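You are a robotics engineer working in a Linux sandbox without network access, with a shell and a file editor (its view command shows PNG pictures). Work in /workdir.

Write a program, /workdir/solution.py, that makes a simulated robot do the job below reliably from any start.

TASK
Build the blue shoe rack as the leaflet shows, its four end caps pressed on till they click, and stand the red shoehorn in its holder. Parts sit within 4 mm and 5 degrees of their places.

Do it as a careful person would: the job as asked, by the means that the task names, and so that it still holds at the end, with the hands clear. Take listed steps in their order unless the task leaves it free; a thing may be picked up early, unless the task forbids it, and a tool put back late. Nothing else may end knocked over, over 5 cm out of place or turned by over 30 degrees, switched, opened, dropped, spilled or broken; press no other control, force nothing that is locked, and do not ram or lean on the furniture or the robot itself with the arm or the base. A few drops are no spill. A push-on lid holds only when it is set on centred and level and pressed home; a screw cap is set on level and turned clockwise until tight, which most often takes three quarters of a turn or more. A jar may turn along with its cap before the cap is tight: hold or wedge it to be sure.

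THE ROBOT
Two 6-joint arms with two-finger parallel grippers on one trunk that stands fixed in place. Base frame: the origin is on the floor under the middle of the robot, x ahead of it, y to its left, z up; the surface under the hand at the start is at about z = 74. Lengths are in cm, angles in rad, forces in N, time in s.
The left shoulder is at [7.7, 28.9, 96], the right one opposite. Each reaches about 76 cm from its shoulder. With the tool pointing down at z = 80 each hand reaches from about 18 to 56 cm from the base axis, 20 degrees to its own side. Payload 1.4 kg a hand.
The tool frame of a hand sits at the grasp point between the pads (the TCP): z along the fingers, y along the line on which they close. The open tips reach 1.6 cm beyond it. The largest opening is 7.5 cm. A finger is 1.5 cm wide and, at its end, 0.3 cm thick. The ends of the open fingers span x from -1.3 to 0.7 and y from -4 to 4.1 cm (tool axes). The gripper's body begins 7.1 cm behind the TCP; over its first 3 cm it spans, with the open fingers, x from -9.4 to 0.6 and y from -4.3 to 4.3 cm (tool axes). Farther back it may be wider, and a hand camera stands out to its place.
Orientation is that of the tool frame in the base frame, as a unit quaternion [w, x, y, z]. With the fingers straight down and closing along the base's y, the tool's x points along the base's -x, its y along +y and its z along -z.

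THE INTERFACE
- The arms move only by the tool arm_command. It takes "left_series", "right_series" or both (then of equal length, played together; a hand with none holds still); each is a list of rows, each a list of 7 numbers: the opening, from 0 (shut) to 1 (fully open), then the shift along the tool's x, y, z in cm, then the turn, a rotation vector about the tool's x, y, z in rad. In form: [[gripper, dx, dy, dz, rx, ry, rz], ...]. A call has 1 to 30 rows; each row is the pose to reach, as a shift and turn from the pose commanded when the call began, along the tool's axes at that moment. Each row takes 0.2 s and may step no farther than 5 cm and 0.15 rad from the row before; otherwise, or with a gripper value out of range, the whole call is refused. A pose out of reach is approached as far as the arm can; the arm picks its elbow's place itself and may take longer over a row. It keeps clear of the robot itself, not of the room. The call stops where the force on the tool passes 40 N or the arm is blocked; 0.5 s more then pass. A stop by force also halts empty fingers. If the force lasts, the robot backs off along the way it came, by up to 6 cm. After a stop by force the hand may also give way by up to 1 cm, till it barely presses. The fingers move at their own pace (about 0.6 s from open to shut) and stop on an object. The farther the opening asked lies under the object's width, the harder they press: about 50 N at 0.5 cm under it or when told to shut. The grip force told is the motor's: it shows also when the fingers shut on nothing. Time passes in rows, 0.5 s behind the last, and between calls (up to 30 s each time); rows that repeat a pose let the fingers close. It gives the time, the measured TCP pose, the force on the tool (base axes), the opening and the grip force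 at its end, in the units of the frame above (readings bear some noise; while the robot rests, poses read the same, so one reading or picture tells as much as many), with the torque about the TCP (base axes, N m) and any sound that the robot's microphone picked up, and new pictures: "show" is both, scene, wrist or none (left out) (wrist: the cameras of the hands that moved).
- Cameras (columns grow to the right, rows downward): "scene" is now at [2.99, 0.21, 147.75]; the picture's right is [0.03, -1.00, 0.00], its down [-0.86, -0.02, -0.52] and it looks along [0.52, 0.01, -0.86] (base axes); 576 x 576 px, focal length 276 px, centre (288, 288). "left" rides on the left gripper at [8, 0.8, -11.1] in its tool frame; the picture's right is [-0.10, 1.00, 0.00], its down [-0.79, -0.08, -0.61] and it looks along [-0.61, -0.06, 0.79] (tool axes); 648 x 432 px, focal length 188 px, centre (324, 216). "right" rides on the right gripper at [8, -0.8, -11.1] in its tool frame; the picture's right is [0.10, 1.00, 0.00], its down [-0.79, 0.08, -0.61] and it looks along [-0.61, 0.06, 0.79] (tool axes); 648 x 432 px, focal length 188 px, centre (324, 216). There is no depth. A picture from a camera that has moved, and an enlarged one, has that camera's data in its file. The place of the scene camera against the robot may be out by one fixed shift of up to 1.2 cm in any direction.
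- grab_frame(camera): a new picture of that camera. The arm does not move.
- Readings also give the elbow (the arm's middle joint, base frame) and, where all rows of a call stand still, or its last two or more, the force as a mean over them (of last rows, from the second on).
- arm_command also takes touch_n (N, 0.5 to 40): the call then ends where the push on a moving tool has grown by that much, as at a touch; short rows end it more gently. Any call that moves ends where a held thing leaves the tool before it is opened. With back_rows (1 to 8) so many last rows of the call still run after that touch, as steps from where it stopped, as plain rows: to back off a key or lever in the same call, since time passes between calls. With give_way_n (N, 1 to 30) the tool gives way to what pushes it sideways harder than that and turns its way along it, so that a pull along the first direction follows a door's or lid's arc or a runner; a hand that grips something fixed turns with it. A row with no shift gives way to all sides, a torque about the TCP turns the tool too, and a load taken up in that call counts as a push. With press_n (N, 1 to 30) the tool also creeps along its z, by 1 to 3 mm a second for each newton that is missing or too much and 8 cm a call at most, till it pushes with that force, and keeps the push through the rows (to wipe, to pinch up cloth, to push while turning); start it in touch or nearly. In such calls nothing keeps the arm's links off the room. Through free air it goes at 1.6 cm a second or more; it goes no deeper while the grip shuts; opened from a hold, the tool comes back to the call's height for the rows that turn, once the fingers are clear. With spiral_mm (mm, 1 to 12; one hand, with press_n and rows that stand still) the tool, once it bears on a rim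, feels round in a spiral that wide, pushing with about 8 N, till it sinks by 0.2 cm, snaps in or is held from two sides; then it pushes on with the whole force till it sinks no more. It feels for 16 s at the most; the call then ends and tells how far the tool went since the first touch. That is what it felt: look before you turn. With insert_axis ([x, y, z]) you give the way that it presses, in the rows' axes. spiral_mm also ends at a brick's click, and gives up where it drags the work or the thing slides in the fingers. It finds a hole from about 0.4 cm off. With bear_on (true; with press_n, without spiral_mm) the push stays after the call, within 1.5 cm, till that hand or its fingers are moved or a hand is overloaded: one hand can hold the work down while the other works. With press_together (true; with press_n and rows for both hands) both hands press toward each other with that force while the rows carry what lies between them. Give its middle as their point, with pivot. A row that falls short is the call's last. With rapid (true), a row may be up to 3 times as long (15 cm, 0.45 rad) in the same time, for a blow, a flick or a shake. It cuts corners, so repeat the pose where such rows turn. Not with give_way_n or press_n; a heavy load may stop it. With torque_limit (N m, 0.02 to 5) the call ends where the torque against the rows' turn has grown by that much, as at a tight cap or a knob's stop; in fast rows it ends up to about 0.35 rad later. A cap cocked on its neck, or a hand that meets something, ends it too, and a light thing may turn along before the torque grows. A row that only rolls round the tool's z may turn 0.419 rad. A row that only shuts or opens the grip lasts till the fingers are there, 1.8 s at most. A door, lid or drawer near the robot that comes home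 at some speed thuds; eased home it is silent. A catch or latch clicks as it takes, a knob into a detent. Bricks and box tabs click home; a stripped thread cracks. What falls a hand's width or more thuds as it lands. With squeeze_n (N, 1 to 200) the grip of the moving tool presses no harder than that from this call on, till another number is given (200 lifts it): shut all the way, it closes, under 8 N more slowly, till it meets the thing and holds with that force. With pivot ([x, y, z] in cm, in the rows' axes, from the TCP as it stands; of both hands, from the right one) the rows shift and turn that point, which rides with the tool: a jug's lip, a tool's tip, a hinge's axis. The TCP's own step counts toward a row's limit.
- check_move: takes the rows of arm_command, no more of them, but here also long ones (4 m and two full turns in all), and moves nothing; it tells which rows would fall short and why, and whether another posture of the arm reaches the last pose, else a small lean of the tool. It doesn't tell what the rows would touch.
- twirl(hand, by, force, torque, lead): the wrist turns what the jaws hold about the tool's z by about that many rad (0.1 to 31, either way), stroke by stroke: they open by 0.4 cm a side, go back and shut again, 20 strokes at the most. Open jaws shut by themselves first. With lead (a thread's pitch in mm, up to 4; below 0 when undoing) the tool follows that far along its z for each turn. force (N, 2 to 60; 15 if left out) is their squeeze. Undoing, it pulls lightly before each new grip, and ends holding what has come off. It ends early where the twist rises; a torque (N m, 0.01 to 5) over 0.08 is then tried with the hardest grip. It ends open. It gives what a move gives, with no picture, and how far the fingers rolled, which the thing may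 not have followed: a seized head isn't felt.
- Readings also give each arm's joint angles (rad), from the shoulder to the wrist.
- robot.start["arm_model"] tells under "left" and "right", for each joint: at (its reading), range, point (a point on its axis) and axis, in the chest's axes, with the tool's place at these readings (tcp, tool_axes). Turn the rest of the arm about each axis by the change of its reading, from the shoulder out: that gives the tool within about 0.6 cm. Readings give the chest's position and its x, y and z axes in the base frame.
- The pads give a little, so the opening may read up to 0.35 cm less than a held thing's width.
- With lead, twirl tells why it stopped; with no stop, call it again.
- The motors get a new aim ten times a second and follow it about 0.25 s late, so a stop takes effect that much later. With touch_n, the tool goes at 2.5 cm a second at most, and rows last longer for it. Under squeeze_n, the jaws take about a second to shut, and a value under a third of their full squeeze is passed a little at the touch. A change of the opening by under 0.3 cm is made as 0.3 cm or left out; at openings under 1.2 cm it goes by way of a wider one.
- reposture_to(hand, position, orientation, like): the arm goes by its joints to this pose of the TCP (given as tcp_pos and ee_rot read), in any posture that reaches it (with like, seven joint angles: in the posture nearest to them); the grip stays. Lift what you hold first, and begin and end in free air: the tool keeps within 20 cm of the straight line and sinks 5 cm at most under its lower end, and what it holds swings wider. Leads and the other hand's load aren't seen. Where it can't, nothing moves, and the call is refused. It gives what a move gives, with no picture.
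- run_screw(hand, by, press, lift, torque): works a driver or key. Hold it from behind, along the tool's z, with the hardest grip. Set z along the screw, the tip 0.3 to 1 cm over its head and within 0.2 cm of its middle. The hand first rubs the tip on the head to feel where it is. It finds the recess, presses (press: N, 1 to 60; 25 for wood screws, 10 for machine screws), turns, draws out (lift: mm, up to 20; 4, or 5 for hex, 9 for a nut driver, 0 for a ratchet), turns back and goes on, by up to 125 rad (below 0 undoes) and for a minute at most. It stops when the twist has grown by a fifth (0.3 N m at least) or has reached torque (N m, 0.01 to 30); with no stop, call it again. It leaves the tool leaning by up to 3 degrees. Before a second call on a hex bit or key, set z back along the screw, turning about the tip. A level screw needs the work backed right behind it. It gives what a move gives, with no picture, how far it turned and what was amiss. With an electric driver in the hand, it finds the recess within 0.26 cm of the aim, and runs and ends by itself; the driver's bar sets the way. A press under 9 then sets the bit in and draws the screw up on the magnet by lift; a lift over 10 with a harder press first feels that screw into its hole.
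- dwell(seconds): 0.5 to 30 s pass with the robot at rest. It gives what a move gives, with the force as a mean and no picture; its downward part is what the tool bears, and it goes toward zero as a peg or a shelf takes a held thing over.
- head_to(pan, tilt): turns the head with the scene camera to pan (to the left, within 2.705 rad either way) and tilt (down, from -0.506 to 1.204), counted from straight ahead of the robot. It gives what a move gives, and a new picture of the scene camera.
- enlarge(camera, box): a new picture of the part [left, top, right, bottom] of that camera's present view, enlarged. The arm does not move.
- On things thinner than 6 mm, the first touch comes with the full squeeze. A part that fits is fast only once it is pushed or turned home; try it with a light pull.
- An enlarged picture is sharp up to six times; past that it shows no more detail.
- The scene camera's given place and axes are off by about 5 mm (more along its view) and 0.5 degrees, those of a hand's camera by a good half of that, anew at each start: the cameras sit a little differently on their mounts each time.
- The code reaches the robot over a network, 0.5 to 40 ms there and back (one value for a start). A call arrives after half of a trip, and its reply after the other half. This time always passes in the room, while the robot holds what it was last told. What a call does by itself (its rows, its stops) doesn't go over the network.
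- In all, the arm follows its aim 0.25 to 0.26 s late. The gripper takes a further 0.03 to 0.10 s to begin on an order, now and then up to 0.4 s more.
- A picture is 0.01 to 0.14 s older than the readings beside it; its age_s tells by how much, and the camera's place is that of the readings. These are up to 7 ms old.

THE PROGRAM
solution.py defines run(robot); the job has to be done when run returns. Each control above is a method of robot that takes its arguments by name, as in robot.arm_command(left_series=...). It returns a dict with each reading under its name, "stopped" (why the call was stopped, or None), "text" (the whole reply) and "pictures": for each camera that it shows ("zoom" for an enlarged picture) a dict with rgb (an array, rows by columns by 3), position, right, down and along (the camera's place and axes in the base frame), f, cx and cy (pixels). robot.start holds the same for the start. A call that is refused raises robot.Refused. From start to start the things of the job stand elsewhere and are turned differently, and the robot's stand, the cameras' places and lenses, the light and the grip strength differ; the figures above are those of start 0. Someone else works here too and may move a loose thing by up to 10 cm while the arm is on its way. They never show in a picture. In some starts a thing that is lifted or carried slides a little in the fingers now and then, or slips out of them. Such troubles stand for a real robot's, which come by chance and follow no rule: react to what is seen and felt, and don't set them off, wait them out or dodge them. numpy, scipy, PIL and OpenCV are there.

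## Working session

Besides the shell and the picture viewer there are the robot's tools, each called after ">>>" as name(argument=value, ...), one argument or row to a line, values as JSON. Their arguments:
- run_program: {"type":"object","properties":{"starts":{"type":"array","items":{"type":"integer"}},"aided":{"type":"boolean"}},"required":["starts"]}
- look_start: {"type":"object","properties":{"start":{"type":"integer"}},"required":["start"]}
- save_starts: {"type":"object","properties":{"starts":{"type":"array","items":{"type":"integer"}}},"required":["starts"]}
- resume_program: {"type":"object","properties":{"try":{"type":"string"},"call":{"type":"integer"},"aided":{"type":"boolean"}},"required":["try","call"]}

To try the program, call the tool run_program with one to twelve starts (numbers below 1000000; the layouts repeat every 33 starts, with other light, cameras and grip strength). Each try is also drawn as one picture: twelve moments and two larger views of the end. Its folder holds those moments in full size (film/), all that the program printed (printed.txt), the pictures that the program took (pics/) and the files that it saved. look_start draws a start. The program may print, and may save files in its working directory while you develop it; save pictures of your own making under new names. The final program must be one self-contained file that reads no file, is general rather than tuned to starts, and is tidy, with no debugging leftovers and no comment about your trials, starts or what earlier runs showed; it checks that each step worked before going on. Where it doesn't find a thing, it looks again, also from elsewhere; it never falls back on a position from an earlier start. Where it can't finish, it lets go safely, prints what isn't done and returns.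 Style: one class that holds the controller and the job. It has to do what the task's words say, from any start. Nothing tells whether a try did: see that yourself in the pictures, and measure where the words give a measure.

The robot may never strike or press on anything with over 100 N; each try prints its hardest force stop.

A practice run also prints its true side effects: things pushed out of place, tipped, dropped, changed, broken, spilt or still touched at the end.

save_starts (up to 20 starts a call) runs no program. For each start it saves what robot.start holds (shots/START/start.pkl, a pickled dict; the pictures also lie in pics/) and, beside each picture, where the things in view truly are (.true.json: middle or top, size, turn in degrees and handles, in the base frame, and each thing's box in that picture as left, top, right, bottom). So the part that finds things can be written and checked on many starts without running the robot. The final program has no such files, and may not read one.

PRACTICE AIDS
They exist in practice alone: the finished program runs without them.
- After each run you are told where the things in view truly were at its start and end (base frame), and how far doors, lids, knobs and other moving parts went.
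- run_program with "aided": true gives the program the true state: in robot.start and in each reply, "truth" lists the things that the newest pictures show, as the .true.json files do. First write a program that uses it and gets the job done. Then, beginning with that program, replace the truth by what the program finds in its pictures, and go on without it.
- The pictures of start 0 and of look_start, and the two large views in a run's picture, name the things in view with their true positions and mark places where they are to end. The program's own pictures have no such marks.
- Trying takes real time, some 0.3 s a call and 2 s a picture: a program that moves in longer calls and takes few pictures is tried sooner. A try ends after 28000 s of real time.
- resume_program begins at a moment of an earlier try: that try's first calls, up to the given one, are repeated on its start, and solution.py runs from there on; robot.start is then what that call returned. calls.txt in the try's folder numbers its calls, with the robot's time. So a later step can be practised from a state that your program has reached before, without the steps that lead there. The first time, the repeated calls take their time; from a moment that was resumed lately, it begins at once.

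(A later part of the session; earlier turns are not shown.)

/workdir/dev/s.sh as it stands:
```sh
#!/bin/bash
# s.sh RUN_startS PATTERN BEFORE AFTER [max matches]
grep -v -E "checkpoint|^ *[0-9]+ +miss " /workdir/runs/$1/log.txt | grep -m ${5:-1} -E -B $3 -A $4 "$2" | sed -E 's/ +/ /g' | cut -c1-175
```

>>> run_program(
  starts=[2,3,4,6,8,9,10,11,12,19,34,46],
  aided=true,
)

```text
start 2: the program ran to its end; ended at 1558 s after 1021 calls; force stops 0; side effects: none; picture: runs/023_start2/film.png
truly, at the start (base frame, cm): blue rack foot middle [41.6, -4.2, 75.8], turned 99.0 degrees; steel rail middle [48.3, 41.2, 76.0], turned 3.0 degrees; steel rail middle [48.5, 38.1, 76.0], turned 3.0 degrees; steel rail middle [48.6, 35.0, 76.0], turned 3.0 degrees; steel rail middle [48.8, 31.9, 76.0], turned 3.0 degrees; steel rail middle [48.9, 28.9, 76.0], turned 3.0 degrees; steel rail middle [49.1, 25.8, 76.0], turned 3.0 degrees; steel rail middle [49.3, 22.7, 76.0], turned 3.0 degrees; steel rail middle [49.4, 19.6, 76.0], turned 3.0 degrees; grey rack post middle [46.2, -40.5, 84.1], turned -87.0 degrees; grey rack post middle [50.9, -40.3, 84.1], turned -87.0 degrees; grey rack post middle [55.6, -40.0, 84.1], turned -87.0 degrees; grey rack post middle [60.3, -39.8, 84.1], turned -87.0 degrees; blue side frame middle [60.0, -7.8, 75.3], turned -178.0 degrees; blue side frame middle [53.7, -23.6, 75.3], turned 93.0 degrees; red shoehorn middle [41.6, -41.2, 82.1], turned -87.0 degrees
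truly, at the end (base frame, cm): blue rack foot middle [38.4, -4.9, 75.8], turned -51.0 degrees; steel rail middle [36.3, -5.6, 91.7], turned -50.0 degrees; steel rail middle [39.3, -3.0, 91.7], turned -51.0 degrees; steel rail middle [39.2, -2.9, 76.9], turned -51.0 degrees; steel rail middle [33.1, -8.0, 76.9], turned -51.0 degrees; steel rail middle [36.2, -5.5, 76.9], turned -51.0 degrees; steel rail middle [42.5, -0.5, 76.9], turned -51.0 degrees; steel rail middle [42.4, -0.4, 91.7], turned -50.0 degrees; steel rail middle [33.1, -8.1, 91.7], turned -50.0 degrees; grey rack post middle [53.9, -8.4, 84.3], turned -79.0 degrees; grey rack post middle [36.7, 12.5, 84.3], turned -65.0 degrees; grey rack post middle [38.8, -20.8, 84.3], turned -150.0 degrees; grey rack post middle [21.6, 0.0, 84.3], turned -17.0 degrees; blue side frame middle [46.3, -14.6, 91.1], turned 129.0 degrees; blue side frame middle [29.2, 6.2, 91.1], turned -50.0 degrees; red shoehorn middle [45.0, -19.2, 82.3], turned -51.0 degrees

start 3: the program ran to its end; ended at 2906 s after 1997 calls; force stops 0; side effects: none; picture: runs/023_start3/film.png
truly, at the start (base frame, cm): blue rack foot middle [37.3, -3.9, 75.8], turned -84.0 degrees; steel rail middle [50.1, 42.8, 76.0], turned -1.0 degrees; steel rail middle [50.1, 39.7, 76.0], turned -1.0 degrees; steel rail middle [50.0, 36.6, 76.0], turned -1.0 degrees; steel rail middle [50.0, 33.5, 76.0], turned -1.0 degrees; steel rail middle [49.9, 30.4, 76.0], turned -1.0 degrees; steel rail middle [49.9, 27.3, 76.0], turned -1.0 degrees; steel rail middle [49.9, 24.2, 76.0], turned -1.0 degrees; steel rail middle [49.8, 21.1, 76.0], turned -1.0 degrees; grey rack post middle [49.2, -29.9, 84.1], turned -101.0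 degrees; grey rack post middle [53.8, -30.8, 84.1], turned -101.0 degrees; grey rack post middle [58.5, -31.7, 84.1], turned -101.0 degrees; grey rack post middle [63.1, -32.6, 84.1], turned -101.0 degrees; blue side frame middle [52.7, -23.1, 75.3], turned -89.0 degrees; blue side frame middle [58.5, -2.6, 75.3], turned -5.0 degrees; red shoehorn middle [44.5, -29.5, 82.1], turned -101.0 degrees
truly, at the end (base frame, cm): blue rack foot middle [38.4, -3.5, 75.8], turned -58.0 degrees; steel rail middle [50.1, 42.7, 76.0], turned -1.0 degrees; steel rail middle [50.1, 39.6, 76.0], turned -1.0 degrees; steel rail middle [43.0, 0.5, 76.9], turned -58.0 degrees; steel rail middle [39.7, -1.6, 76.9], turned -58.0 degrees; steel rail middle [36.3, -3.8, 76.9], turned -58.0 degrees; steel rail middle [32.8, -5.8, 76.9], turned -58.0 degrees; steel rail middle [49.9, 24.1, 76.0], turned -1.0 degrees; steel rail middle [49.8, 21.0, 76.0], turned -1.0 degrees; grey rack post middle [39.1, 14.0, 84.3], turned -43.0 degrees; grey rack post middle [22.4, 3.6, 84.3], turned -106.0 degrees; grey rack post middle [36.7, -19.3, 84.3], turned -160.0 degrees; blue side frame middle [30.8, 8.8, 91.1], turned -58.0 degrees; blue side frame middle [45.1, -14.2, 91.1], turned 122.0 degrees; blue end cap middle [39.1, 14.0, 93.5], turned -87.0 degrees; blue end cap middle [22.4, 3.6, 93.5], turned 63.0 degrees
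Setback: the side frame would not go into its seat
Setback: the side frame would not go into its seat
Setback: the side frame would not go into its seat
Setback: the side frame would not go into its seat
Setback: the side frame would not go into its seat
Setback: the side frame would not go into its seat
on.py", line 1915, in _fmt
    if isinstance(a, Plan): return "Plan(%.1f %s %s@%s ->%s)" % (a.cost, a.arm and a.arm.side, _name(a.part), a.arm and _tool(a.part.world() @ a.grip), _pose(a.goal))
                                                                                                                                                        ~~~~~^^^^^^^^
  File "solution.py", line 1912, in _pose
    def _pose(T): return "(%.1f %.1f %.1f|%.0f)" % (*T[:3, 3], np.degrees(yaw_of(T)))
                                                     ~^^^^^^^
TypeError: 'NoneType' object is not subscriptable

start 4: the program ran to its end; ended at 1493 s after 950 calls; force stops 0; side effects: none; picture: runs/023_start4/film.png
truly, at the start (base frame, cm): blue rack foot middle [42.8, 6.9, 75.8], turned -95.0 degrees; steel rail middle [43.7, 51.1, 76.0], turned 10.0 degrees; steel rail middle [44.2, 48.1, 76.0], turned 10.0 degrees; steel rail middle [44.7, 45.0, 76.0], turned 10.0 degrees; steel rail middle [45.3, 41.9, 76.0], turned 10.0 degrees; steel rail middle [45.8, 38.9, 76.0], turned 10.0 degrees; steel rail middle [46.3, 35.8, 76.0], turned 10.0 degrees; steel rail middle [46.9, 32.8, 76.0], turned 10.0 degrees; steel rail middle [47.4, 29.7, 76.0], turned 10.0 degrees; grey rack post middle [50.4, -25.6, 84.1], turned -81.0 degrees; grey rack post middle [55.1, -24.9, 84.1], turned -81.0 degrees; grey rack post middle [59.7, -24.2, 84.1], turned -81.0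 degrees; grey rack post middle [64.4, -23.5, 84.1], turned -81.0 degrees; blue side frame middle [61.5, -39.2, 75.3], turned -76.0 degrees; blue side frame middle [56.1, -16.7, 75.3], turned 95.0 degrees; red shoehorn middle [45.9, -26.8, 82.1], turned -81.0 degrees
truly, at the end (base frame, cm): blue rack foot middle [37.3, -2.8, 75.8], turned -58.0 degrees; steel rail middle [31.7, -5.2, 91.7], turned -58.0 degrees; steel rail middle [41.9, 1.1, 76.9], turned -58.0 degrees; steel rail middle [35.1, -3.1, 76.9], turned -58.0 degrees; steel rail middle [38.5, -1.0, 91.7], turned -58.0 degrees; steel rail middle [31.6, -5.1, 76.9], turned -58.0 degrees; steel rail middle [42.0, 1.0, 91.7], turned -58.0 degrees; steel rail middle [38.5, -1.0, 76.9], turned -58.0 degrees; steel rail middle [35.0, -3.1, 91.7], turned -58.0 degrees; grey rack post middle [37.9, 14.6, 84.3], turned -45.0 degrees; grey rack post middle [52.2, -8.3, 84.3], turned -115.0 degrees; grey rack post middle [21.3, 4.2, 84.3], turned -106.0 degrees; grey rack post middle [35.6, -18.7, 84.3], turned -137.0 degrees; blue side frame middle [29.6, 9.4, 91.1], turned -58.0 degrees; blue side frame middle [43.9, -13.5, 91.1], turned 122.0 degrees; red shoehorn middle [42.0, -17.8, 82.3], turned -58.0 degrees

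start 6: the program ran to its end; ended at 1541 s after 978 calls; force stops 0; side effects: none; picture: runs/023_start6/film.png
truly, at the start (base frame, cm): blue rack foot middle [50.9, 3.0, 75.8], turned -102.0 degrees; steel rail middle [46.7, 48.0, 76.0], turned -6.0 degrees; steel rail middle [46.4, 44.9, 76.0], turned -6.0 degrees; steel rail middle [46.0, 41.8, 76.0], turned -6.0 degrees; steel rail middle [45.7, 38.8, 76.0], turned -6.0 degrees; steel rail middle [45.4, 35.7, 76.0], turned -6.0 degrees; steel rail middle [45.0, 32.6, 76.0], turned -6.0 degrees; steel rail middle [44.7, 29.5, 76.0], turned -6.0 degrees; steel rail middle [44.4, 26.4, 76.0], turned -6.0 degrees; grey rack post middle [37.3, -32.6, 84.1], turned -93.0 degrees; grey rack post middle [42.0, -32.9, 84.1], turned -93.0 degrees; grey rack post middle [46.7, -33.2, 84.1], turned -93.0 degrees; grey rack post middle [51.4, -33.4, 84.1], turned -93.0 degrees; blue side frame middle [33.3, -6.4, 75.3], turned -180.0 degrees; blue side frame middle [53.5, -23.2, 75.3], turned 102.0 degrees; red shoehorn middle [32.6, -32.8, 82.1], turned -93.0 degrees
truly, at the end (base frame, cm): blue rack foot middle [38.7, -6.2, 75.8], turned -49.0 degrees; steel rail middle [39.6, -4.3, 91.7], turned -49.0 degrees; steel rail middle [42.6, -1.6, 77.0], turned -49.0 degrees; steel rail middle [33.6, -9.5, 77.0], turned -49.0 degrees; steel rail middle [39.6, -4.1, 77.0], turned -49.0 degrees; steel rail middle [36.6, -6.8, 76.9], turned -49.0 degrees; steel rail middle [42.7, -1.7, 91.7], turned -49.0 degrees; steel rail middle [33.5, -9.5, 91.7], turned -49.0 degrees; steel rail middle [36.4, -6.7, 91.7], turned -49.0 degrees; grey rack post middle [54.3, -9.3, 84.3], turned -108.0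 degrees; grey rack post middle [36.6, 11.1, 84.3], turned -82.0 degrees; grey rack post middle [39.4, -22.1, 84.3], turned -142.0 degrees; grey rack post middle [21.8, -1.7, 84.3], turned -142.0 degrees; blue side frame middle [29.2, 4.7, 91.1], turned -49.0 degrees; blue side frame middle [46.9, -15.8, 91.1], turned 131.0 degrees; red shoehorn middle [45.6, -20.3, 82.3], turned -49.0 degrees

start 8: the program ran to its end; ended at 1558 s after 976 calls; force stops 0; side effects: none; picture: runs/023_start8/film.png
truly, at the start (base frame, cm): blue rack foot middle [55.9, 8.8, 75.8], turned -88.0 degrees; steel rail middle [49.0, 52.3, 76.0], turned -5.0 degrees; steel rail middle [48.7, 49.2, 76.0], turned -5.0 degrees; steel rail middle [48.5, 46.1, 76.0], turned -5.0 degrees; steel rail middle [48.2, 43.0, 76.0], turned -5.0 degrees; steel rail middle [48.0, 40.0, 76.0], turned -5.0 degrees; steel rail middle [47.7, 36.9, 76.0], turned -5.0 degrees; steel rail middle [47.5, 33.8, 76.0], turned -5.0 degrees; steel rail middle [47.2, 30.7, 76.0], turned -5.0 degrees; grey rack post middle [59.2, -25.6, 84.1], turned -85.0 degrees; grey rack post middle [63.9, -25.2, 84.1], turned -85.0 degrees; grey rack post middle [68.5, -24.7, 84.1], turned -85.0 degrees; grey rack post middle [73.2, -24.3, 84.1], turned -85.0 degrees; blue side frame middle [50.2, -10.7, 75.3], turned -88.0 degrees; blue side frame middle [50.9, -15.6, 75.3], turned 92.0 degrees; red shoehorn middle [54.6, -26.5, 82.1], turned -85.0 degrees
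truly, at the end (base frame, cm): blue rack foot middle [40.2, -1.8, 75.8], turned -46.0 degrees; steel rail middle [38.2, -2.6, 91.7], turned -46.0 degrees; steel rail middle [41.0, 0.2, 91.7], turned -46.0 degrees; steel rail middle [44.0, 2.9, 91.7], turned -46.0 degrees; steel rail middle [35.2, -5.2, 76.9], turned -46.0 degrees; steel rail middle [38.1, -2.5, 76.9], turned -46.0 degrees; steel rail middle [43.9, 3.0, 76.9], turned -46.0 degrees; steel rail middle [41.0, 0.3, 76.9], turned -46.0 degrees; steel rail middle [35.3, -5.4, 91.7], turned -46.0 degrees; grey rack post middle [56.0, -4.1, 84.3], turned -92.0 degrees; grey rack post middle [37.2, 15.4, 84.3], turned -77.0 degrees; grey rack post middle [41.9, -17.7, 84.3], turned -139.0 degrees; grey rack post middle [23.2, 1.8, 84.3], turned 18.0 degrees; blue side frame middle [30.2, 8.6, 91.1], turned -46.0 degrees; blue side frame middle [48.9, -10.9, 91.1], turned 134.0 degrees; red shoehorn middle [47.9, -15.5, 82.3], turned -46.0 degrees

start 9: the program ran to its end; ended at 1449 s after 974 calls; force stops 0; side effects: none; picture: runs/023_start9/film.png
truly, at the start (base frame, cm): blue rack foot middle [48.3, 2.9, 75.8], turned -92.0 degrees; steel rail middle [47.2, 45.4, 76.0], turned 5.0 degrees; steel rail middle [47.5, 42.3, 76.0], turned 5.0 degrees; steel rail middle [47.8, 39.3, 76.0], turned 5.0 degrees; steel rail middle [48.0, 36.2, 76.0], turned 5.0 degrees; steel rail middle [48.3, 33.1, 76.0], turned 5.0 degrees; steel rail middle [48.6, 30.0, 76.0], turned 5.0 degrees; steel rail middle [48.9, 26.9, 76.0], turned 5.0 degrees; steel rail middle [49.2, 23.8, 76.0], turned 5.0 degrees; grey rack post middle [56.0, -34.2, 84.1], turned -93.0 degrees; grey rack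 post middle [60.7, -34.5, 84.1], turned -93.0 degrees; grey rack post middle [65.4, -34.7, 84.1], turned -93.0 degrees; grey rack post middle [70.1, -35.0, 84.1], turned -93.0 degrees; blue side frame middle [45.9, -19.0, 75.3], turned -97.0 degrees; blue side frame middle [52.8, -26.0, 75.3], turned 86.0 degrees; red shoehorn middle [51.3, -34.5, 82.1], turned -93.0 degrees
truly, at the end (base frame, cm): blue rack foot middle [39.0, -5.6, 75.8], turned -54.0 degrees; steel rail middle [33.6, -8.3, 91.7], turned -54.0 degrees; steel rail middle [40.1, -3.8, 91.7], turned -54.0 degrees; steel rail middle [43.4, -1.4, 91.7], turned -54.0 degrees; steel rail middle [36.9, -6.1, 76.9], turned -54.0 degrees; steel rail middle [33.7, -8.4, 77.0], turned -54.0 degrees; steel rail middle [40.0, -3.6, 76.9], turned -54.0 degrees; steel rail middle [43.3, -1.4, 77.0], turned -54.0 degrees; steel rail middle [36.8, -6.1, 91.7], turned -54.0 degrees; grey rack post middle [38.4, 11.8, 84.3], turned -52.0 degrees; grey rack post middle [54.3, -10.0, 84.3], turned -130.0 degrees; grey rack post middle [22.6, 0.2, 84.3], turned 50.0 degrees; grey rack post middle [38.5, -21.6, 84.3], turned -156.0 degrees; blue side frame middle [30.5, 6.0, 91.1], turned -54.0 degrees; blue side frame middle [46.4, -15.8, 91.1], turned 126.0 degrees; red shoehorn middle [44.7, -20.2, 82.3], turned -54.0 degrees

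start 10: the program ran to its end; ended at 3087 s after 1922 calls; force stops 0; side effects: none; picture: runs/023_start10/film.png
truly, at the start (base frame, cm): blue rack foot middle [52.1, 2.7, 75.8], turned -176.0 degrees; steel rail middle [50.8, 44.0, 76.0], turned -25.0 degrees; steel rail middle [49.5, 41.2, 76.0], turned -25.0 degrees; steel rail middle [48.1, 38.4, 76.0], turned -25.0 degrees; steel rail middle [46.8, 35.6, 76.0], turned -25.0 degrees; steel rail middle [45.5, 32.8, 76.0], turned -25.0 degrees; steel rail middle [44.2, 30.0, 76.0], turned -25.0 degrees; steel rail middle [42.9, 27.2, 76.0], turned -25.0 degrees; steel rail middle [41.5, 24.4, 76.0], turned -25.0 degrees; grey rack post middle [42.4, -30.2, 84.1], turned -87.0 degrees; grey rack post middle [47.1, -29.9, 84.1], turned -87.0 degrees; grey rack post middle [51.8, -29.7, 84.1], turned -87.0 degrees; grey rack post middle [56.5, -29.5, 84.1], turned -87.0 degrees; blue side frame middle [52.9, -12.5, 75.3], turned 96.0 degrees; blue side frame middle [64.9, -20.7, 75.3], turned 88.0 degrees; red shoehorn middle [37.7, -30.9, 82.1], turned -87.0 degrees
truly, at the end (base frame, cm): blue rack foot middle [40.7, -6.4, 75.8], turned -51.0 degrees; steel rail middle [50.7, 43.8, 76.0], turned -25.0 degrees; steel rail middle [35.6, -9.6, 77.0], turned -51.0 degrees; steel rail middle [38.6, -6.9, 77.0], turned -51.0 degrees; steel rail middle [46.8, 35.4, 76.0], turned -25.0 degrees; steel rail middle [45.4, 32.6, 76.0], turned -25.0 degrees; steel rail middle [41.7, -4.4, 77.0], turned -51.0 degrees; steel rail middle [44.9, -2.0, 76.9], turned -51.0 degrees; steel rail middle [41.5, 24.2, 76.0], turned -25.0 degrees; grey rack post middle [56.3, -9.9, 84.3], turned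 -81.0 degrees; grey rack post middle [39.2, 11.0, 84.3], turned -64.0 degrees; grey rack post middle [41.1, -22.4, 84.3], turned -142.0 degrees; grey rack post middle [24.0, -1.5, 84.3], turned -147.0 degrees; blue side frame middle [25.3, -20.7, 75.3], turned -1.0 degrees; blue side frame middle [48.7, -16.2, 91.1], turned 129.0 degrees; red shoehorn middle [37.9, -30.9, 82.1], turned -87.0 degrees
Setback: the side frame is not where it was
Setback: the side frame would not go into its seat
Setback: the side frame would not go into its seat
Setback: the side frame would not go into its seat
Setback: the side frame would not go into its seat
Setback: the side frame would not go into its seat
Setback: the side frame would not go into its seat
Setback: the side frame would not go into its seat
Setback: the side frame would not go into its seat
Stopped because the side frame would not go into its seat. Not done: side frames, end caps, upper rails, shoehorn.

start 11: the program ran to its end; ended at 1806 s after 1066 calls; force stops 0; side effects: none; picture: runs/023_start11/film.png
truly, at the start (base frame, cm): blue rack foot middle [52.6, -2.8, 75.8], turned 94.0 degrees; steel rail middle [44.3, 40.2, 76.0], turned -12.0 degrees; steel rail middle [43.7, 37.2, 76.0], turned -12.0 degrees; steel rail middle [43.0, 34.2, 76.0], turned -12.0 degrees; steel rail middle [42.4, 31.1, 76.0], turned -12.0 degrees; steel rail middle [41.8, 28.1, 76.0], turned -12.0 degrees; steel rail middle [41.1, 25.1, 76.0], turned -12.0 degrees; steel rail middle [40.5, 22.0, 76.0], turned -12.0 degrees; steel rail middle [39.9, 19.0, 76.0], turned -12.0 degrees; grey rack post middle [50.6, -31.0, 84.1], turned -85.0 degrees; grey rack post middle [55.3, -30.6, 84.1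], turned -85.0 degrees; grey rack post middle [60.0, -30.2, 84.1], turned -85.0 degrees; grey rack post middle [64.7, -29.9, 84.1], turned -85.0 degrees; blue side frame middle [50.8, -23.1, 75.3], turned 98.0 degrees; red shoehorn middle [46.0, -31.9, 82.1], turned -85.0 degrees; blue end cap middle [31.4, -32.1, 75.0], turned 117.0 degrees
truly, at the end (base frame, cm): blue rack foot middle [37.9, -5.3, 75.8], turned -59.0 degrees; steel rail middle [32.4, -7.8, 91.7], turned -59.0 degrees; steel rail middle [42.6, -1.5, 77.0], turned -59.0 degrees; steel rail middle [39.1, -3.4, 76.9], turned -59.0 degrees; steel rail middle [35.7, -5.4, 77.0], turned -59.0 degrees; steel rail middle [32.3, -7.6, 76.9], turned -59.0 degrees; steel rail middle [42.5, -1.4, 91.7], turned -59.0 degrees; steel rail middle [39.2, -3.5, 91.7], turned -59.0 degrees; steel rail middle [35.7, -5.7, 91.7], turned -59.0 degrees; grey rack post middle [38.8, 12.1, 84.3], turned -57.0 degrees; grey rack post middle [52.8, -11.0, 84.3], turned -115.0 degrees; grey rack post middle [22.0, 2.0, 84.3], turned -113.0 degrees; grey rack post middle [36.0, -21.1, 84.3], turned -136.0 degrees; blue side frame middle [44.4, -16.1, 91.1], turned 121.0 degrees; blue side frame middle [30.4, 7.1, 91.1], turned -59.0 degrees; red shoehorn middle [42.3, -20.4, 82.3], turned -59.0 degrees

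start 12: the program ran to its end; ended at 1493 s after 947 calls; force stops 0; side effects: none; picture: runs/023_start12/film.png
truly, at the start (base frame, cm): blue rack foot middle [38.7, 7.6, 75.8], turned -9.0 degrees; steel rail middle [43.1, 49.7, 76.0], turned 6.0 degrees; steel rail middle [43.4, 46.7, 76.0], turned 6.0 degrees; steel rail middle [43.7, 43.6, 76.0], turned 6.0 degrees; steel rail middle [44.1, 40.5, 76.0], turned 6.0 degrees; steel rail middle [44.4, 37.4, 76.0], turned 6.0 degrees; steel rail middle [44.7, 34.3, 76.0], turned 6.0 degrees; steel rail middle [45.1, 31.2, 76.0], turned 6.0 degrees; steel rail middle [45.4, 28.2, 76.0], turned 6.0 degrees; grey rack post middle [49.3, -30.3, 84.1], turned -82.0 degrees; grey rack post middle [54.0, -29.6, 84.1], turned -82.0 degrees; grey rack post middle [58.6, -28.9, 84.1], turned -82.0 degrees; grey rack post middle [63.3, -28.2, 84.1], turned -82.0 degrees; blue side frame middle [54.7, -13.8, 75.3], turned -89.0 degrees; blue side frame middle [31.5, -23.7, 75.3], turned 19.0 degrees; red shoehorn middle [44.8, -31.4, 82.1], turned -82.0 degrees
truly, at the end (base frame, cm): blue rack foot middle [39.9, -3.4, 75.8], turned -49.0 degrees; steel rail middle [37.7, -4.0, 91.7], turned -49.0 degrees; steel rail middle [37.7, -4.0, 76.9], turned -49.0 degrees; steel rail middle [34.6, -6.6, 76.9], turned -49.0 degrees; steel rail middle [43.8, 1.2, 91.7], turned -49.0 degrees; steel rail middle [43.8, 1.2, 76.9], turned -49.0 degrees; steel rail middle [40.8, -1.4, 76.9], turned -49.0 degrees; steel rail middle [40.7, -1.4, 91.7], turned -49.0 degrees; steel rail middle [34.7, -6.7, 91.7], turned -49.0 degrees; grey rack post middle [55.5, -6.6, 84.3], turned -62.0 degrees; grey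 rack post middle [37.8, 13.9, 84.3], turned -49.0 degrees; grey rack post middle [40.7, -19.4, 84.3], turned -138.0 degrees; grey rack post middle [23.0, 1.1, 84.3], turned -16.0 degrees; blue side frame middle [30.4, 7.5, 91.1], turned -49.0 degrees; blue side frame middle [48.1, -13.0, 91.1], turned 131.0 degrees; red shoehorn middle [46.8, -17.5, 82.3], turned -49.0 degrees

start 19: the program ran to its end; ended at 1459 s after 1007 calls; force stops 0; side effects: none; picture: runs/023_start19/film.png
truly, at the start (base frame, cm): blue rack foot middle [47.5, 1.7, 75.8], turned 10.0 degrees; steel rail middle [47.5, 45.1, 76.0], turned 5.0 degrees; steel rail middle [47.8, 42.0, 76.0], turned 5.0 degrees; steel rail middle [48.0, 38.9, 76.0], turned 5.0 degrees; steel rail middle [48.3, 35.8, 76.0], turned 5.0 degrees; steel rail middle [48.6, 32.8, 76.0], turned 5.0 degrees; steel rail middle [48.8, 29.7, 76.0], turned 5.0 degrees; steel rail middle [49.1, 26.6, 76.0], turned 5.0 degrees; steel rail middle [49.4, 23.5, 76.0], turned 5.0 degrees; grey rack post middle [45.7, -32.6, 84.1], turned -85.0 degrees; grey rack post middle [50.4, -32.2, 84.1], turned -85.0 degrees; grey rack post middle [55.1, -31.8, 84.1], turned -85.0 degrees; grey rack post middle [59.8, -31.4, 84.1], turned -85.0 degrees; blue side frame middle [60.2, -17.9, 75.3], turned -102.0 degrees; blue side frame middle [53.2, -26.7, 75.3], turned 95.0 degrees; red shoehorn middle [41.1, -33.5, 82.1], turned -85.0 degrees
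truly, at the end (base frame, cm): blue rack foot middle [39.3, -2.6, 75.8], turned -54.0 degrees; steel rail middle [33.9, -5.4, 91.7], turned -54.0 degrees; steel rail middle [40.4, -0.7, 91.7], turned -54.0 degrees; steel rail middle [33.9, -5.5, 76.9], turned -54.0 degrees; steel rail middle [43.7, 1.6, 91.7], turned -54.0 degrees; steel rail middle [43.6, 1.6, 76.9], turned -54.0 degrees; steel rail middle [40.4, -0.8, 76.9], turned -54.0 degrees; steel rail middle [37.2, -3.1, 76.9], turned -54.0 degrees; steel rail middle [37.2, -3.2, 91.7], turned -54.0 degrees; grey rack post middle [38.7, 14.8, 84.3], turned -40.0 degrees; grey rack post middle [54.6, -7.0, 84.3], turned -86.0 degrees; grey rack post middle [22.9, 3.2, 84.3], turned -102.0 degrees; grey rack post middle [38.8, -18.5, 84.3], turned -135.0 degrees; blue side frame middle [30.8, 9.1, 91.1], turned -54.0 degrees; blue side frame middle [46.7, -12.8, 91.1], turned 126.0 degrees; red shoehorn middle [45.1, -17.2, 82.3], turned -54.0 degrees
Setback: the side frame slipped out of the fingers
Setback: the rail slipped out of the fingers

start 34: the program ran to its end; ended at 1545 s after 1013 calls; force stops 0; side effects: none; picture: runs/023_start34/film.png
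truly, at the start (base frame, cm): blue rack foot middle [56.3, -7.3, 75.8], turned -89.0 degrees; steel rail middle [55.6, 38.1, 76.0], turned -8.0 degrees; steel rail middle [55.2, 35.0, 76.0], turned -8.0 degrees; steel rail middle [54.8, 31.9, 76.0], turned -8.0 degrees; steel rail middle [54.3, 28.9, 76.0], turned -8.0 degrees; steel rail middle [53.9, 25.8, 76.0], turned -8.0 degrees; steel rail middle [53.5, 22.7, 76.0], turned -8.0 degrees; steel rail middle [53.1, 19.6, 76.0], turned -8.0 degrees; steel rail middle [52.7, 16.6, 76.0], turned -8.0 degrees; grey rack post middle [48.9, -45.2, 84.1], turned -93.0 degrees; grey rack post middle [53.5, -45.5, 84.1], turned -93.0 degrees; grey rack post middle [58.2, -45.8, 84.1], turned -93.0 degrees; grey rack post middle [62.9, -46.0, 84.1], turned -93.0 degrees; blue side frame middle [52.6, -27.0, 75.3], turned -94.0 degrees; blue side frame middle [28.1, -19.7, 75.3], turned -10.0 degrees; red shoehorn middle [44.1, -45.5, 82.1], turned -93.0 degrees
truly, at the end (base frame, cm): blue rack foot middle [38.9, -6.6, 75.8], turned -54.0 degrees; steel rail middle [33.4, -9.3, 91.7], turned -54.0 degrees; steel rail middle [33.5, -9.4, 76.9], turned -54.0 degrees; steel rail middle [40.0, -4.6, 76.9], turned -54.0 degrees; steel rail middle [36.7, -7.0, 76.9], turned -54.0 degrees; steel rail middle [43.2, -2.4, 76.9], turned -54.0 degrees; steel rail middle [40.0, -4.8, 91.7], turned -54.0 degrees; steel rail middle [43.2, -2.3, 91.7], turned -54.0 degrees; steel rail middle [36.8, -7.2, 91.7], turned -54.0 degrees; grey rack post middle [38.2, 10.9, 84.3], turned -84.0 degrees; grey rack post middle [54.2, -10.9, 84.3], turned -111.0 degrees; grey rack post middle [22.4, -0.8, 84.3], turned -19.0 degrees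; grey rack post middle [38.4, -22.5, 84.3], turned -131.0 degrees; blue side frame middle [46.3, -16.7, 91.1], turned 127.0 degrees; blue side frame middle [30.3, 5.1, 91.1], turned -54.0 degrees; red shoehorn middle [44.7, -21.2, 82.3], turned -54.0 degrees
Setback: the fingers missed the end cap

start 46: the program ran to its end; ended at 1184 s after 760 calls; force stops 0; side effects: none; picture: runs/023_start46/film.png
truly, at the start (base frame, cm): blue rack foot middle [49.7, 1.0, 75.8], turned -96.0 degrees; steel rail middle [49.6, 44.2, 76.0], turned 0.0 degrees; steel rail middle [49.6, 41.1, 76.0], turned 0.0 degrees; steel rail middle [49.6, 38.0, 76.0], turned 0.0 degrees; steel rail middle [49.6, 34.9, 76.0], turned 0.0 degrees; steel rail middle [49.6, 31.8, 76.0], turned 0.0 degrees; steel rail middle [49.5, 28.7, 76.0], turned 0.0 degrees; steel rail middle [49.5, 25.6, 76.0], turned 0.0 degrees; steel rail middle [49.5, 22.5, 76.0], turned 0.0 degrees; grey rack post middle [43.5, -30.6, 84.1], turned -93.0 degrees; grey rack post middle [48.2, -30.9, 84.1], turned -93.0 degrees; grey rack post middle [52.9, -31.2, 84.1], turned -93.0 degrees; grey rack post middle [57.6, -31.4, 84.1], turned -93.0 degrees; blue side frame middle [54.2, -18.7, 75.3], turned -92.0 degrees; blue side frame middle [51.3, -23.3, 75.3], turned 91.0 degrees; red shoehorn middle [38.8, -30.9, 82.1], turned -93.0 degrees
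truly, at the end (base frame, cm): blue rack foot middle [39.4, -3.5, 75.8], turned -58.0 degrees; steel rail middle [49.6, 44.1, 76.0], turned 0.0 degrees; steel rail middle [40.5, -1.5, 76.9], turned -58.0 degrees; steel rail middle [44.0, 0.4, 76.9], turned -58.0 degrees; steel rail middle [37.2, -3.7, 76.9], turned -58.0 degrees; steel rail middle [33.9, -6.1, 77.0], turned -58.0 degrees; steel rail middle [49.5, 28.6, 76.0], turned 0.0 degrees; steel rail middle [49.5, 25.5, 76.0], turned 0.0 degrees; steel rail middle [49.5, 22.4, 76.0], turned 0.0 degrees; grey rack post middle [54.4, -8.9, 84.3], turned -103.0 degrees; grey rack post middle [23.4, 3.5, 84.3], turned -109.0 degrees; grey rack post middle [37.8, -19.4, 84.3], turned -153.0 degrees; blue side frame middle [31.7, 8.7, 91.1], turned -58.0 degrees; blue side frame middle [46.1, -14.1, 91.1], turned 122.0 degrees; red shoehorn middle [38.8, -30.9, 82.1], turned -93.0 degrees; blue end cap middle [40.0, 13.9, 93.5], turned 48.0 degrees
Setback: the end cap is not where it was
on.py", line 1915, in _fmt
    if isinstance(a, Plan): return "Plan(%.1f %s %s@%s ->%s)" % (a.cost, a.arm and a.arm.side, _name(a.part), a.arm and _tool(a.part.world() @ a.grip), _pose(a.goal))
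                                                                                                                                                        ~~~~~^^^^^^^^
  File "solution.py", line 1912, in _pose
    def _pose(T): return "(%.1f %.1f %.1f|%.0f)" % (*T[:3, 3], np.degrees(yaw_of(T)))
                                                     ~^^^^^^^
TypeError: 'NoneType' object is not subscriptable
```

```bash
cd /workdir; sed -i 's/a.arm and _tool(a.part.world() @ a.grip), _pose(a.goal))/a.arm and _tool(a.part.world() @ a.grip), a.arm and _pose(a.goal))/' dev/debug.py; dev/s.sh 023_start10 "fit_part side" 6 75
```

```text
 751 obs#121 OK CAP 0.92/159 moved 0.01 
 751 obs#122 OK CAP 0.88/172 moved 0.04 
 751 obs#123 OK CAP 0.94/165 moved 0.00 
 751 obs#124 OK FRAME 0.82/438 moved 0.01 | FRAME err [ 0.35 -0.21 0. ]
 751 inspect c494
 751 INSPECT 3 FO 0.90 RA 0.90 RA 0.89 RA 0.82 RA 0.64 PO 0.91 PO 0.90 PO 0.94 PO 0.89
 751 fit_part side frame(13.5 0.0 15.8|0) c497
 751 next_move (48.3 -15.3 89.8|-49) => Plan(1.3 right FRAME@(64.0 -19.6 76.1|h-1 t30 l0) ->(48.3 -15.3 89.8|-49))
 751 pick Plan(1.3 right FRAME@(64.0 -19.6 76.1|h-1 t30 l0) ->(48.3 -15.3 89.8|-49)) c497
 751 path right 2.2 2 to (61.5 -19.6 80.4|h-1 t30 l0) gaps [2.5 2.12]
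 764 obs#125 OK FRAME 0.97/275 moved 0.10 | FRAME err [0.14 0.49 0. ]
 767 settle x1 [ 0.02 0.02 -0.07]
 769 obs#126 OK FRAME 0.93/234 moved 0.28 | FRAME err [0.14 0.38 0. ]
 774 settle x2 [-0.01 0.05 0.23]
 776 fingers 0 -> 2.52 F [2.1 0.8 3.9]
 778 insert right side frame(13.5 0.0 15.8|0) c508
 778 path right 2.2 3 to (47.9 -15.6 98.2|h41 t30 l-0) gaps [2.5 2. ]
 787 obs#127 OK FOOT 0.91/1249 FRAME 0.95/1501 POST 0.00/0 moved 0.19 0.03 | FRAME err [0.03 0.15 0.02]
 790 settle x1 [ 0.06 0.05 -0.09 0.03 0.09 -0.12]
 790 obs#128 OK FOOT 0.91/1530 FRAME 0.95/1547 POST 0.00/0 moved 0.22 0.01 | FRAME err [0.08 0.11 0.11]
 793 settle x1 [-0.01 0.04 0.14 -0.03 0.06 0.12]
 793 obs#129 OK FOOT 0.91/1502 FRAME 0.95/1525 POST 0.00/0 moved 0.03 0.00 | FRAME err [0.07 0.16 0.1 ]
 803 LOWER side frame from [-0.02 0.03 0.5 -0.03 0.04 0.46] got 3.83 of 4.1 trail [ 0.04 -0.01 0.27] F [ 3.8 1.1 -0.5] -> [0.1 0.6 1.8]
 803 obs#130 OK FOOT 0.88/1951 FRAME 0.94/1449 POST 0.00/0 moved 0.06 0.01 | FRAME err [0.04 0.21 0.05]
 803 let_go right FOOT(39.4 -5.0 74.0|-50) c541
 806 fingers 3.59 -> 3.61 F [-4.4 -1.3 -1.1]
 807 obs#131 OK FOOT 0.91/1936 FRAME 0.95/1611 POST 0.00/0 moved 0.07 0.14 | FRAME err [0.06 0.19 0.05]
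 807 fit_part side frame(-13.5 0.0 15.8|180) c549
 807 next_move (30.6 5.5 89.8|131) => Plan(0.7 right FRAME@(25.1 -33.9 76.2|h-90 t20 l0) ->(30.6 5.5 89.8|131))
 807 pick Plan(0.7 right FRAME@(25.1 -33.9 76.2|h-90 t20 l0) ->(30.6 5.5 89.8|131)) c549
 807 path right 2.2 4 to (25.1 -32.1 80.9|h-90 t20 l0) gaps [2.5 2.5]
 823 obs#132 OK FRAME 0.98/406 moved 0.15 | FRAME err [ 0.41 -0.3 0. ]
 828 settle x2 [-0.02 -0.07 -0.05]
 830 obs#133 FAIL FRAME 0.23/265 moved 0.00 | FRAME err [0.31 0.2 0. ]
 835 settle x2 [ 0.1 0. -0.11]
 837 fingers 0 -> 2.55 F [-0.7 2.6 3. ]
 839 insert right side frame(-13.5 0.0 15.8|180) c561
 839 path right 2.2 3 to (30.4 5.3 97.9|h41 t20 l0) gaps [2.5 1.94]
 856 obs#134 OK FOOT 0.87/2377 FRAME 0.61/1097 POST 0.95/252 moved 0.08 0.51 | FRAME err [-0.35 -0.15 0.13]
 868 settle x2 [-0.01 -0.05 -0.05 -0.02 -0.03 -0.04]
 868 obs#135 OK FOOT 0.88/1897 FRAME 0.58/1084 POST 0.95/221 moved 0.17 0.02 | FRAME err [-0.28 -0.08 0.09]
 876 settle x1 [-0.01 0.05 -0.06 0.01 0.02 -0.02]
 876 obs#136 OK FOOT 0.86/1921 FRAME 0.60/1062 POST 0.96/228 moved 0.03 0.00 | FRAME err [-0.22 -0.15 0.13]
 883 LOWER side frame from [-0.01 0.06 0.34 0. 0.04 0.35] got 0.04 of 4.1 trail [-0.06 0.04 0.6 ] F [2.8 4.7 2.2] -> [ 2.5 3.9 10.1]
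 887 settle x1 [-0.12 -0.02 0.02]
 887 obs#137 OK FOOT 0.87/1966 FRAME 0.59/1064 POST 0.96/237 moved 0.13 0.05 | FRAME err [-0.24 -0.1 0.09]
 898 settle x2 [0.01 0.09 0.09 0.05 0.04 0.06]
 900 LOWER side frame from [0.01 0.09 0.44 0.05 0.04 0.41] got 0.05 of 4.1 trail [-0. -0.03 0.59] F [3.5 5.6 1.1] -> [ 2.6 3.4 11.5]
 904 settle x1 [-0.05 -0.04 0.27]
 904 obs#138 OK FOOT 0.85/2001 FRAME 0.59/1084 POST 0.95/239 moved 0.18 0.03 | FRAME err [-0.26 -0.13 0.09]
 914 settle x1 [ 0.04 0.04 -0.18 0.03 0.06 -0.21]
 916 LOWER side frame from [0.04 0.04 0.17 0.03 0.06 0.14] got 0.05 of 4.1 trail [-0.04 0.04 0.6 ] F [3.9 6.1 1.4] -> [-2.8 -4.9 6.1]
 920 settle x1 [-0.05 -0.1 -0.04]
 920 obs#139 OK FOOT 0.87/1911 FRAME 0.59/1085 POST 0.97/233 moved 0.10 0.02 | FRAME err [-0.27 -0.07 0.09]
 931 settle x2 [ 0.05 0.07 -0.07 0.05 0.07 -0.05]
 931 obs#140 OK FOOT 0.88/1872 FRAME 0.59/1088 POST 0.96/227 moved 0.07 0.01 | FRAME err [-0.31 -0.08 0.08]
 939 LOWER side frame from [0. 0.11 0.27 0.01 0.11 0.31] got 0.03 of 4.1 trail [-0.05 0.04 0.62] F [3.3 6.5 0.6] -> [ 2.2 3.5 10.6]
 943 settle x1 [ 0.01 -0.05 0.11]
 943 obs#141 OK FOOT 0.87/1898 FRAME 0.59/1063 POST 0.97/238 moved 0.01 0.01 | FRAME err [-0.27 -0.13 0.09]
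 952 settle x1 [-0.07 -0.09 -0.1 -0.11 -0.03 0.01]
 954 LOWER side frame from [-0.07 -0.09 0.25 -0.11 -0.03 0.36] got 0.04 of 4.1 trail [-0.01 -0.02 0.6 ] F [ 0.7 0.5 -1.9] -> [ 1. 2.5 11.5]
 958 settle x1 [ 0. -0.02 -0.03]
 958 obs#142 OK FOOT 0.88/1867 FRAME 0.60/1072 POST 0.97/231 moved 0.06 0.04 | FRAME err [-0.3 -0.08 0.15]
 967 settle x1 [ 0. 0.07 0.08 -0.01 0.09 0.09]
 969 LOWER side frame from [ 0. 0.07 0.43 -0.01 0.09 0.44] got 0.04 of 4.1 trail [0.02 0.1 0.61] F [3.2 4.9 0.8] -> [1.8 2.6 9.4]
 973 settle x1 [-0.04 -0.08 0.07]
 973 obs#143 OK FOOT 0.87/1874 FRAME 0.61/993 POST 0.97/241 moved 0.09 0.01 | FRAME err [-0.28 -0.13 0.15]
 983 settle x1 [ 0.02 0. 0.05 0.02 -0. 0.04]
 986 LOWER side frame from [ 0.02 0. 0.4 0.02 -0. 0.39] got 0.14 of 4.1 trail [0.32 0.44 1.05] F [2.9 5.3 0.3] -> [ 0.1 0.4 16.4]
 991 settle x1 [ 0.06 -0.01 -0.03]
 991 obs#144 OK FOOT 0.88/1935 FRAME 0.65/1107 POST 0.98/242 moved 0.07 0.03 | FRAME err [-0.24 -0.15 0.07]
1003 settle x2 [ 0.02 -0.08 -0.14 -0. -0.04 -0.12]
1004 LOWER side frame from [ 0.02 -0.08 0.21 -0. -0.04 0.23] got -0.00 of 4.1 trail [0.12 0.25 0.65] F [3.8 4. 0.8] -> [ 1.4 3. 11.1]
1009 settle x1 [0.03 0.09 0.07]
1009 obs#145 OK FOOT 0.86/1938 FRAME 0.65/1110 POST 0.95/237 moved 0.03 0.01 | FRAME err [-0.3 -0.12 0.06]
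1018 settle x1 [-0.06 -0.01 -0.04 -0.07 0. -0.04]
1020 LOWER side frame from [-0.06 -0.01 0.31 -0.07 0. 0.31] got 0.01 of 4.1 trail [0.14 0.3 0.63] F [2.3 5.7 0.4] -> [ 2.1 2.6 10.5]
1024 settle x1 [ 0.02 -0.02 -0.02]
1024 obs#146 OK FOOT 0.88/1919 FRAME 0.64/1112 POST 0.96/238 moved 0.03 0.01 | FRAME err [-0.24 -0.1 0.15]
1034 settle x1 [ 0.01 0.04 -0.02 0.06 -0.02 -0.02]
1036 LOWER side frame from [ 0.01 0.04 0.33 0.06 -0.02 0.33] got 0.02 of 4.1 trail [0.04 0.4 0.63] F [1.9 5.5 1. ] -> [ 1.1 2.3 10.2]
1040 settle x1 [0.1 0.04 0.33]
```

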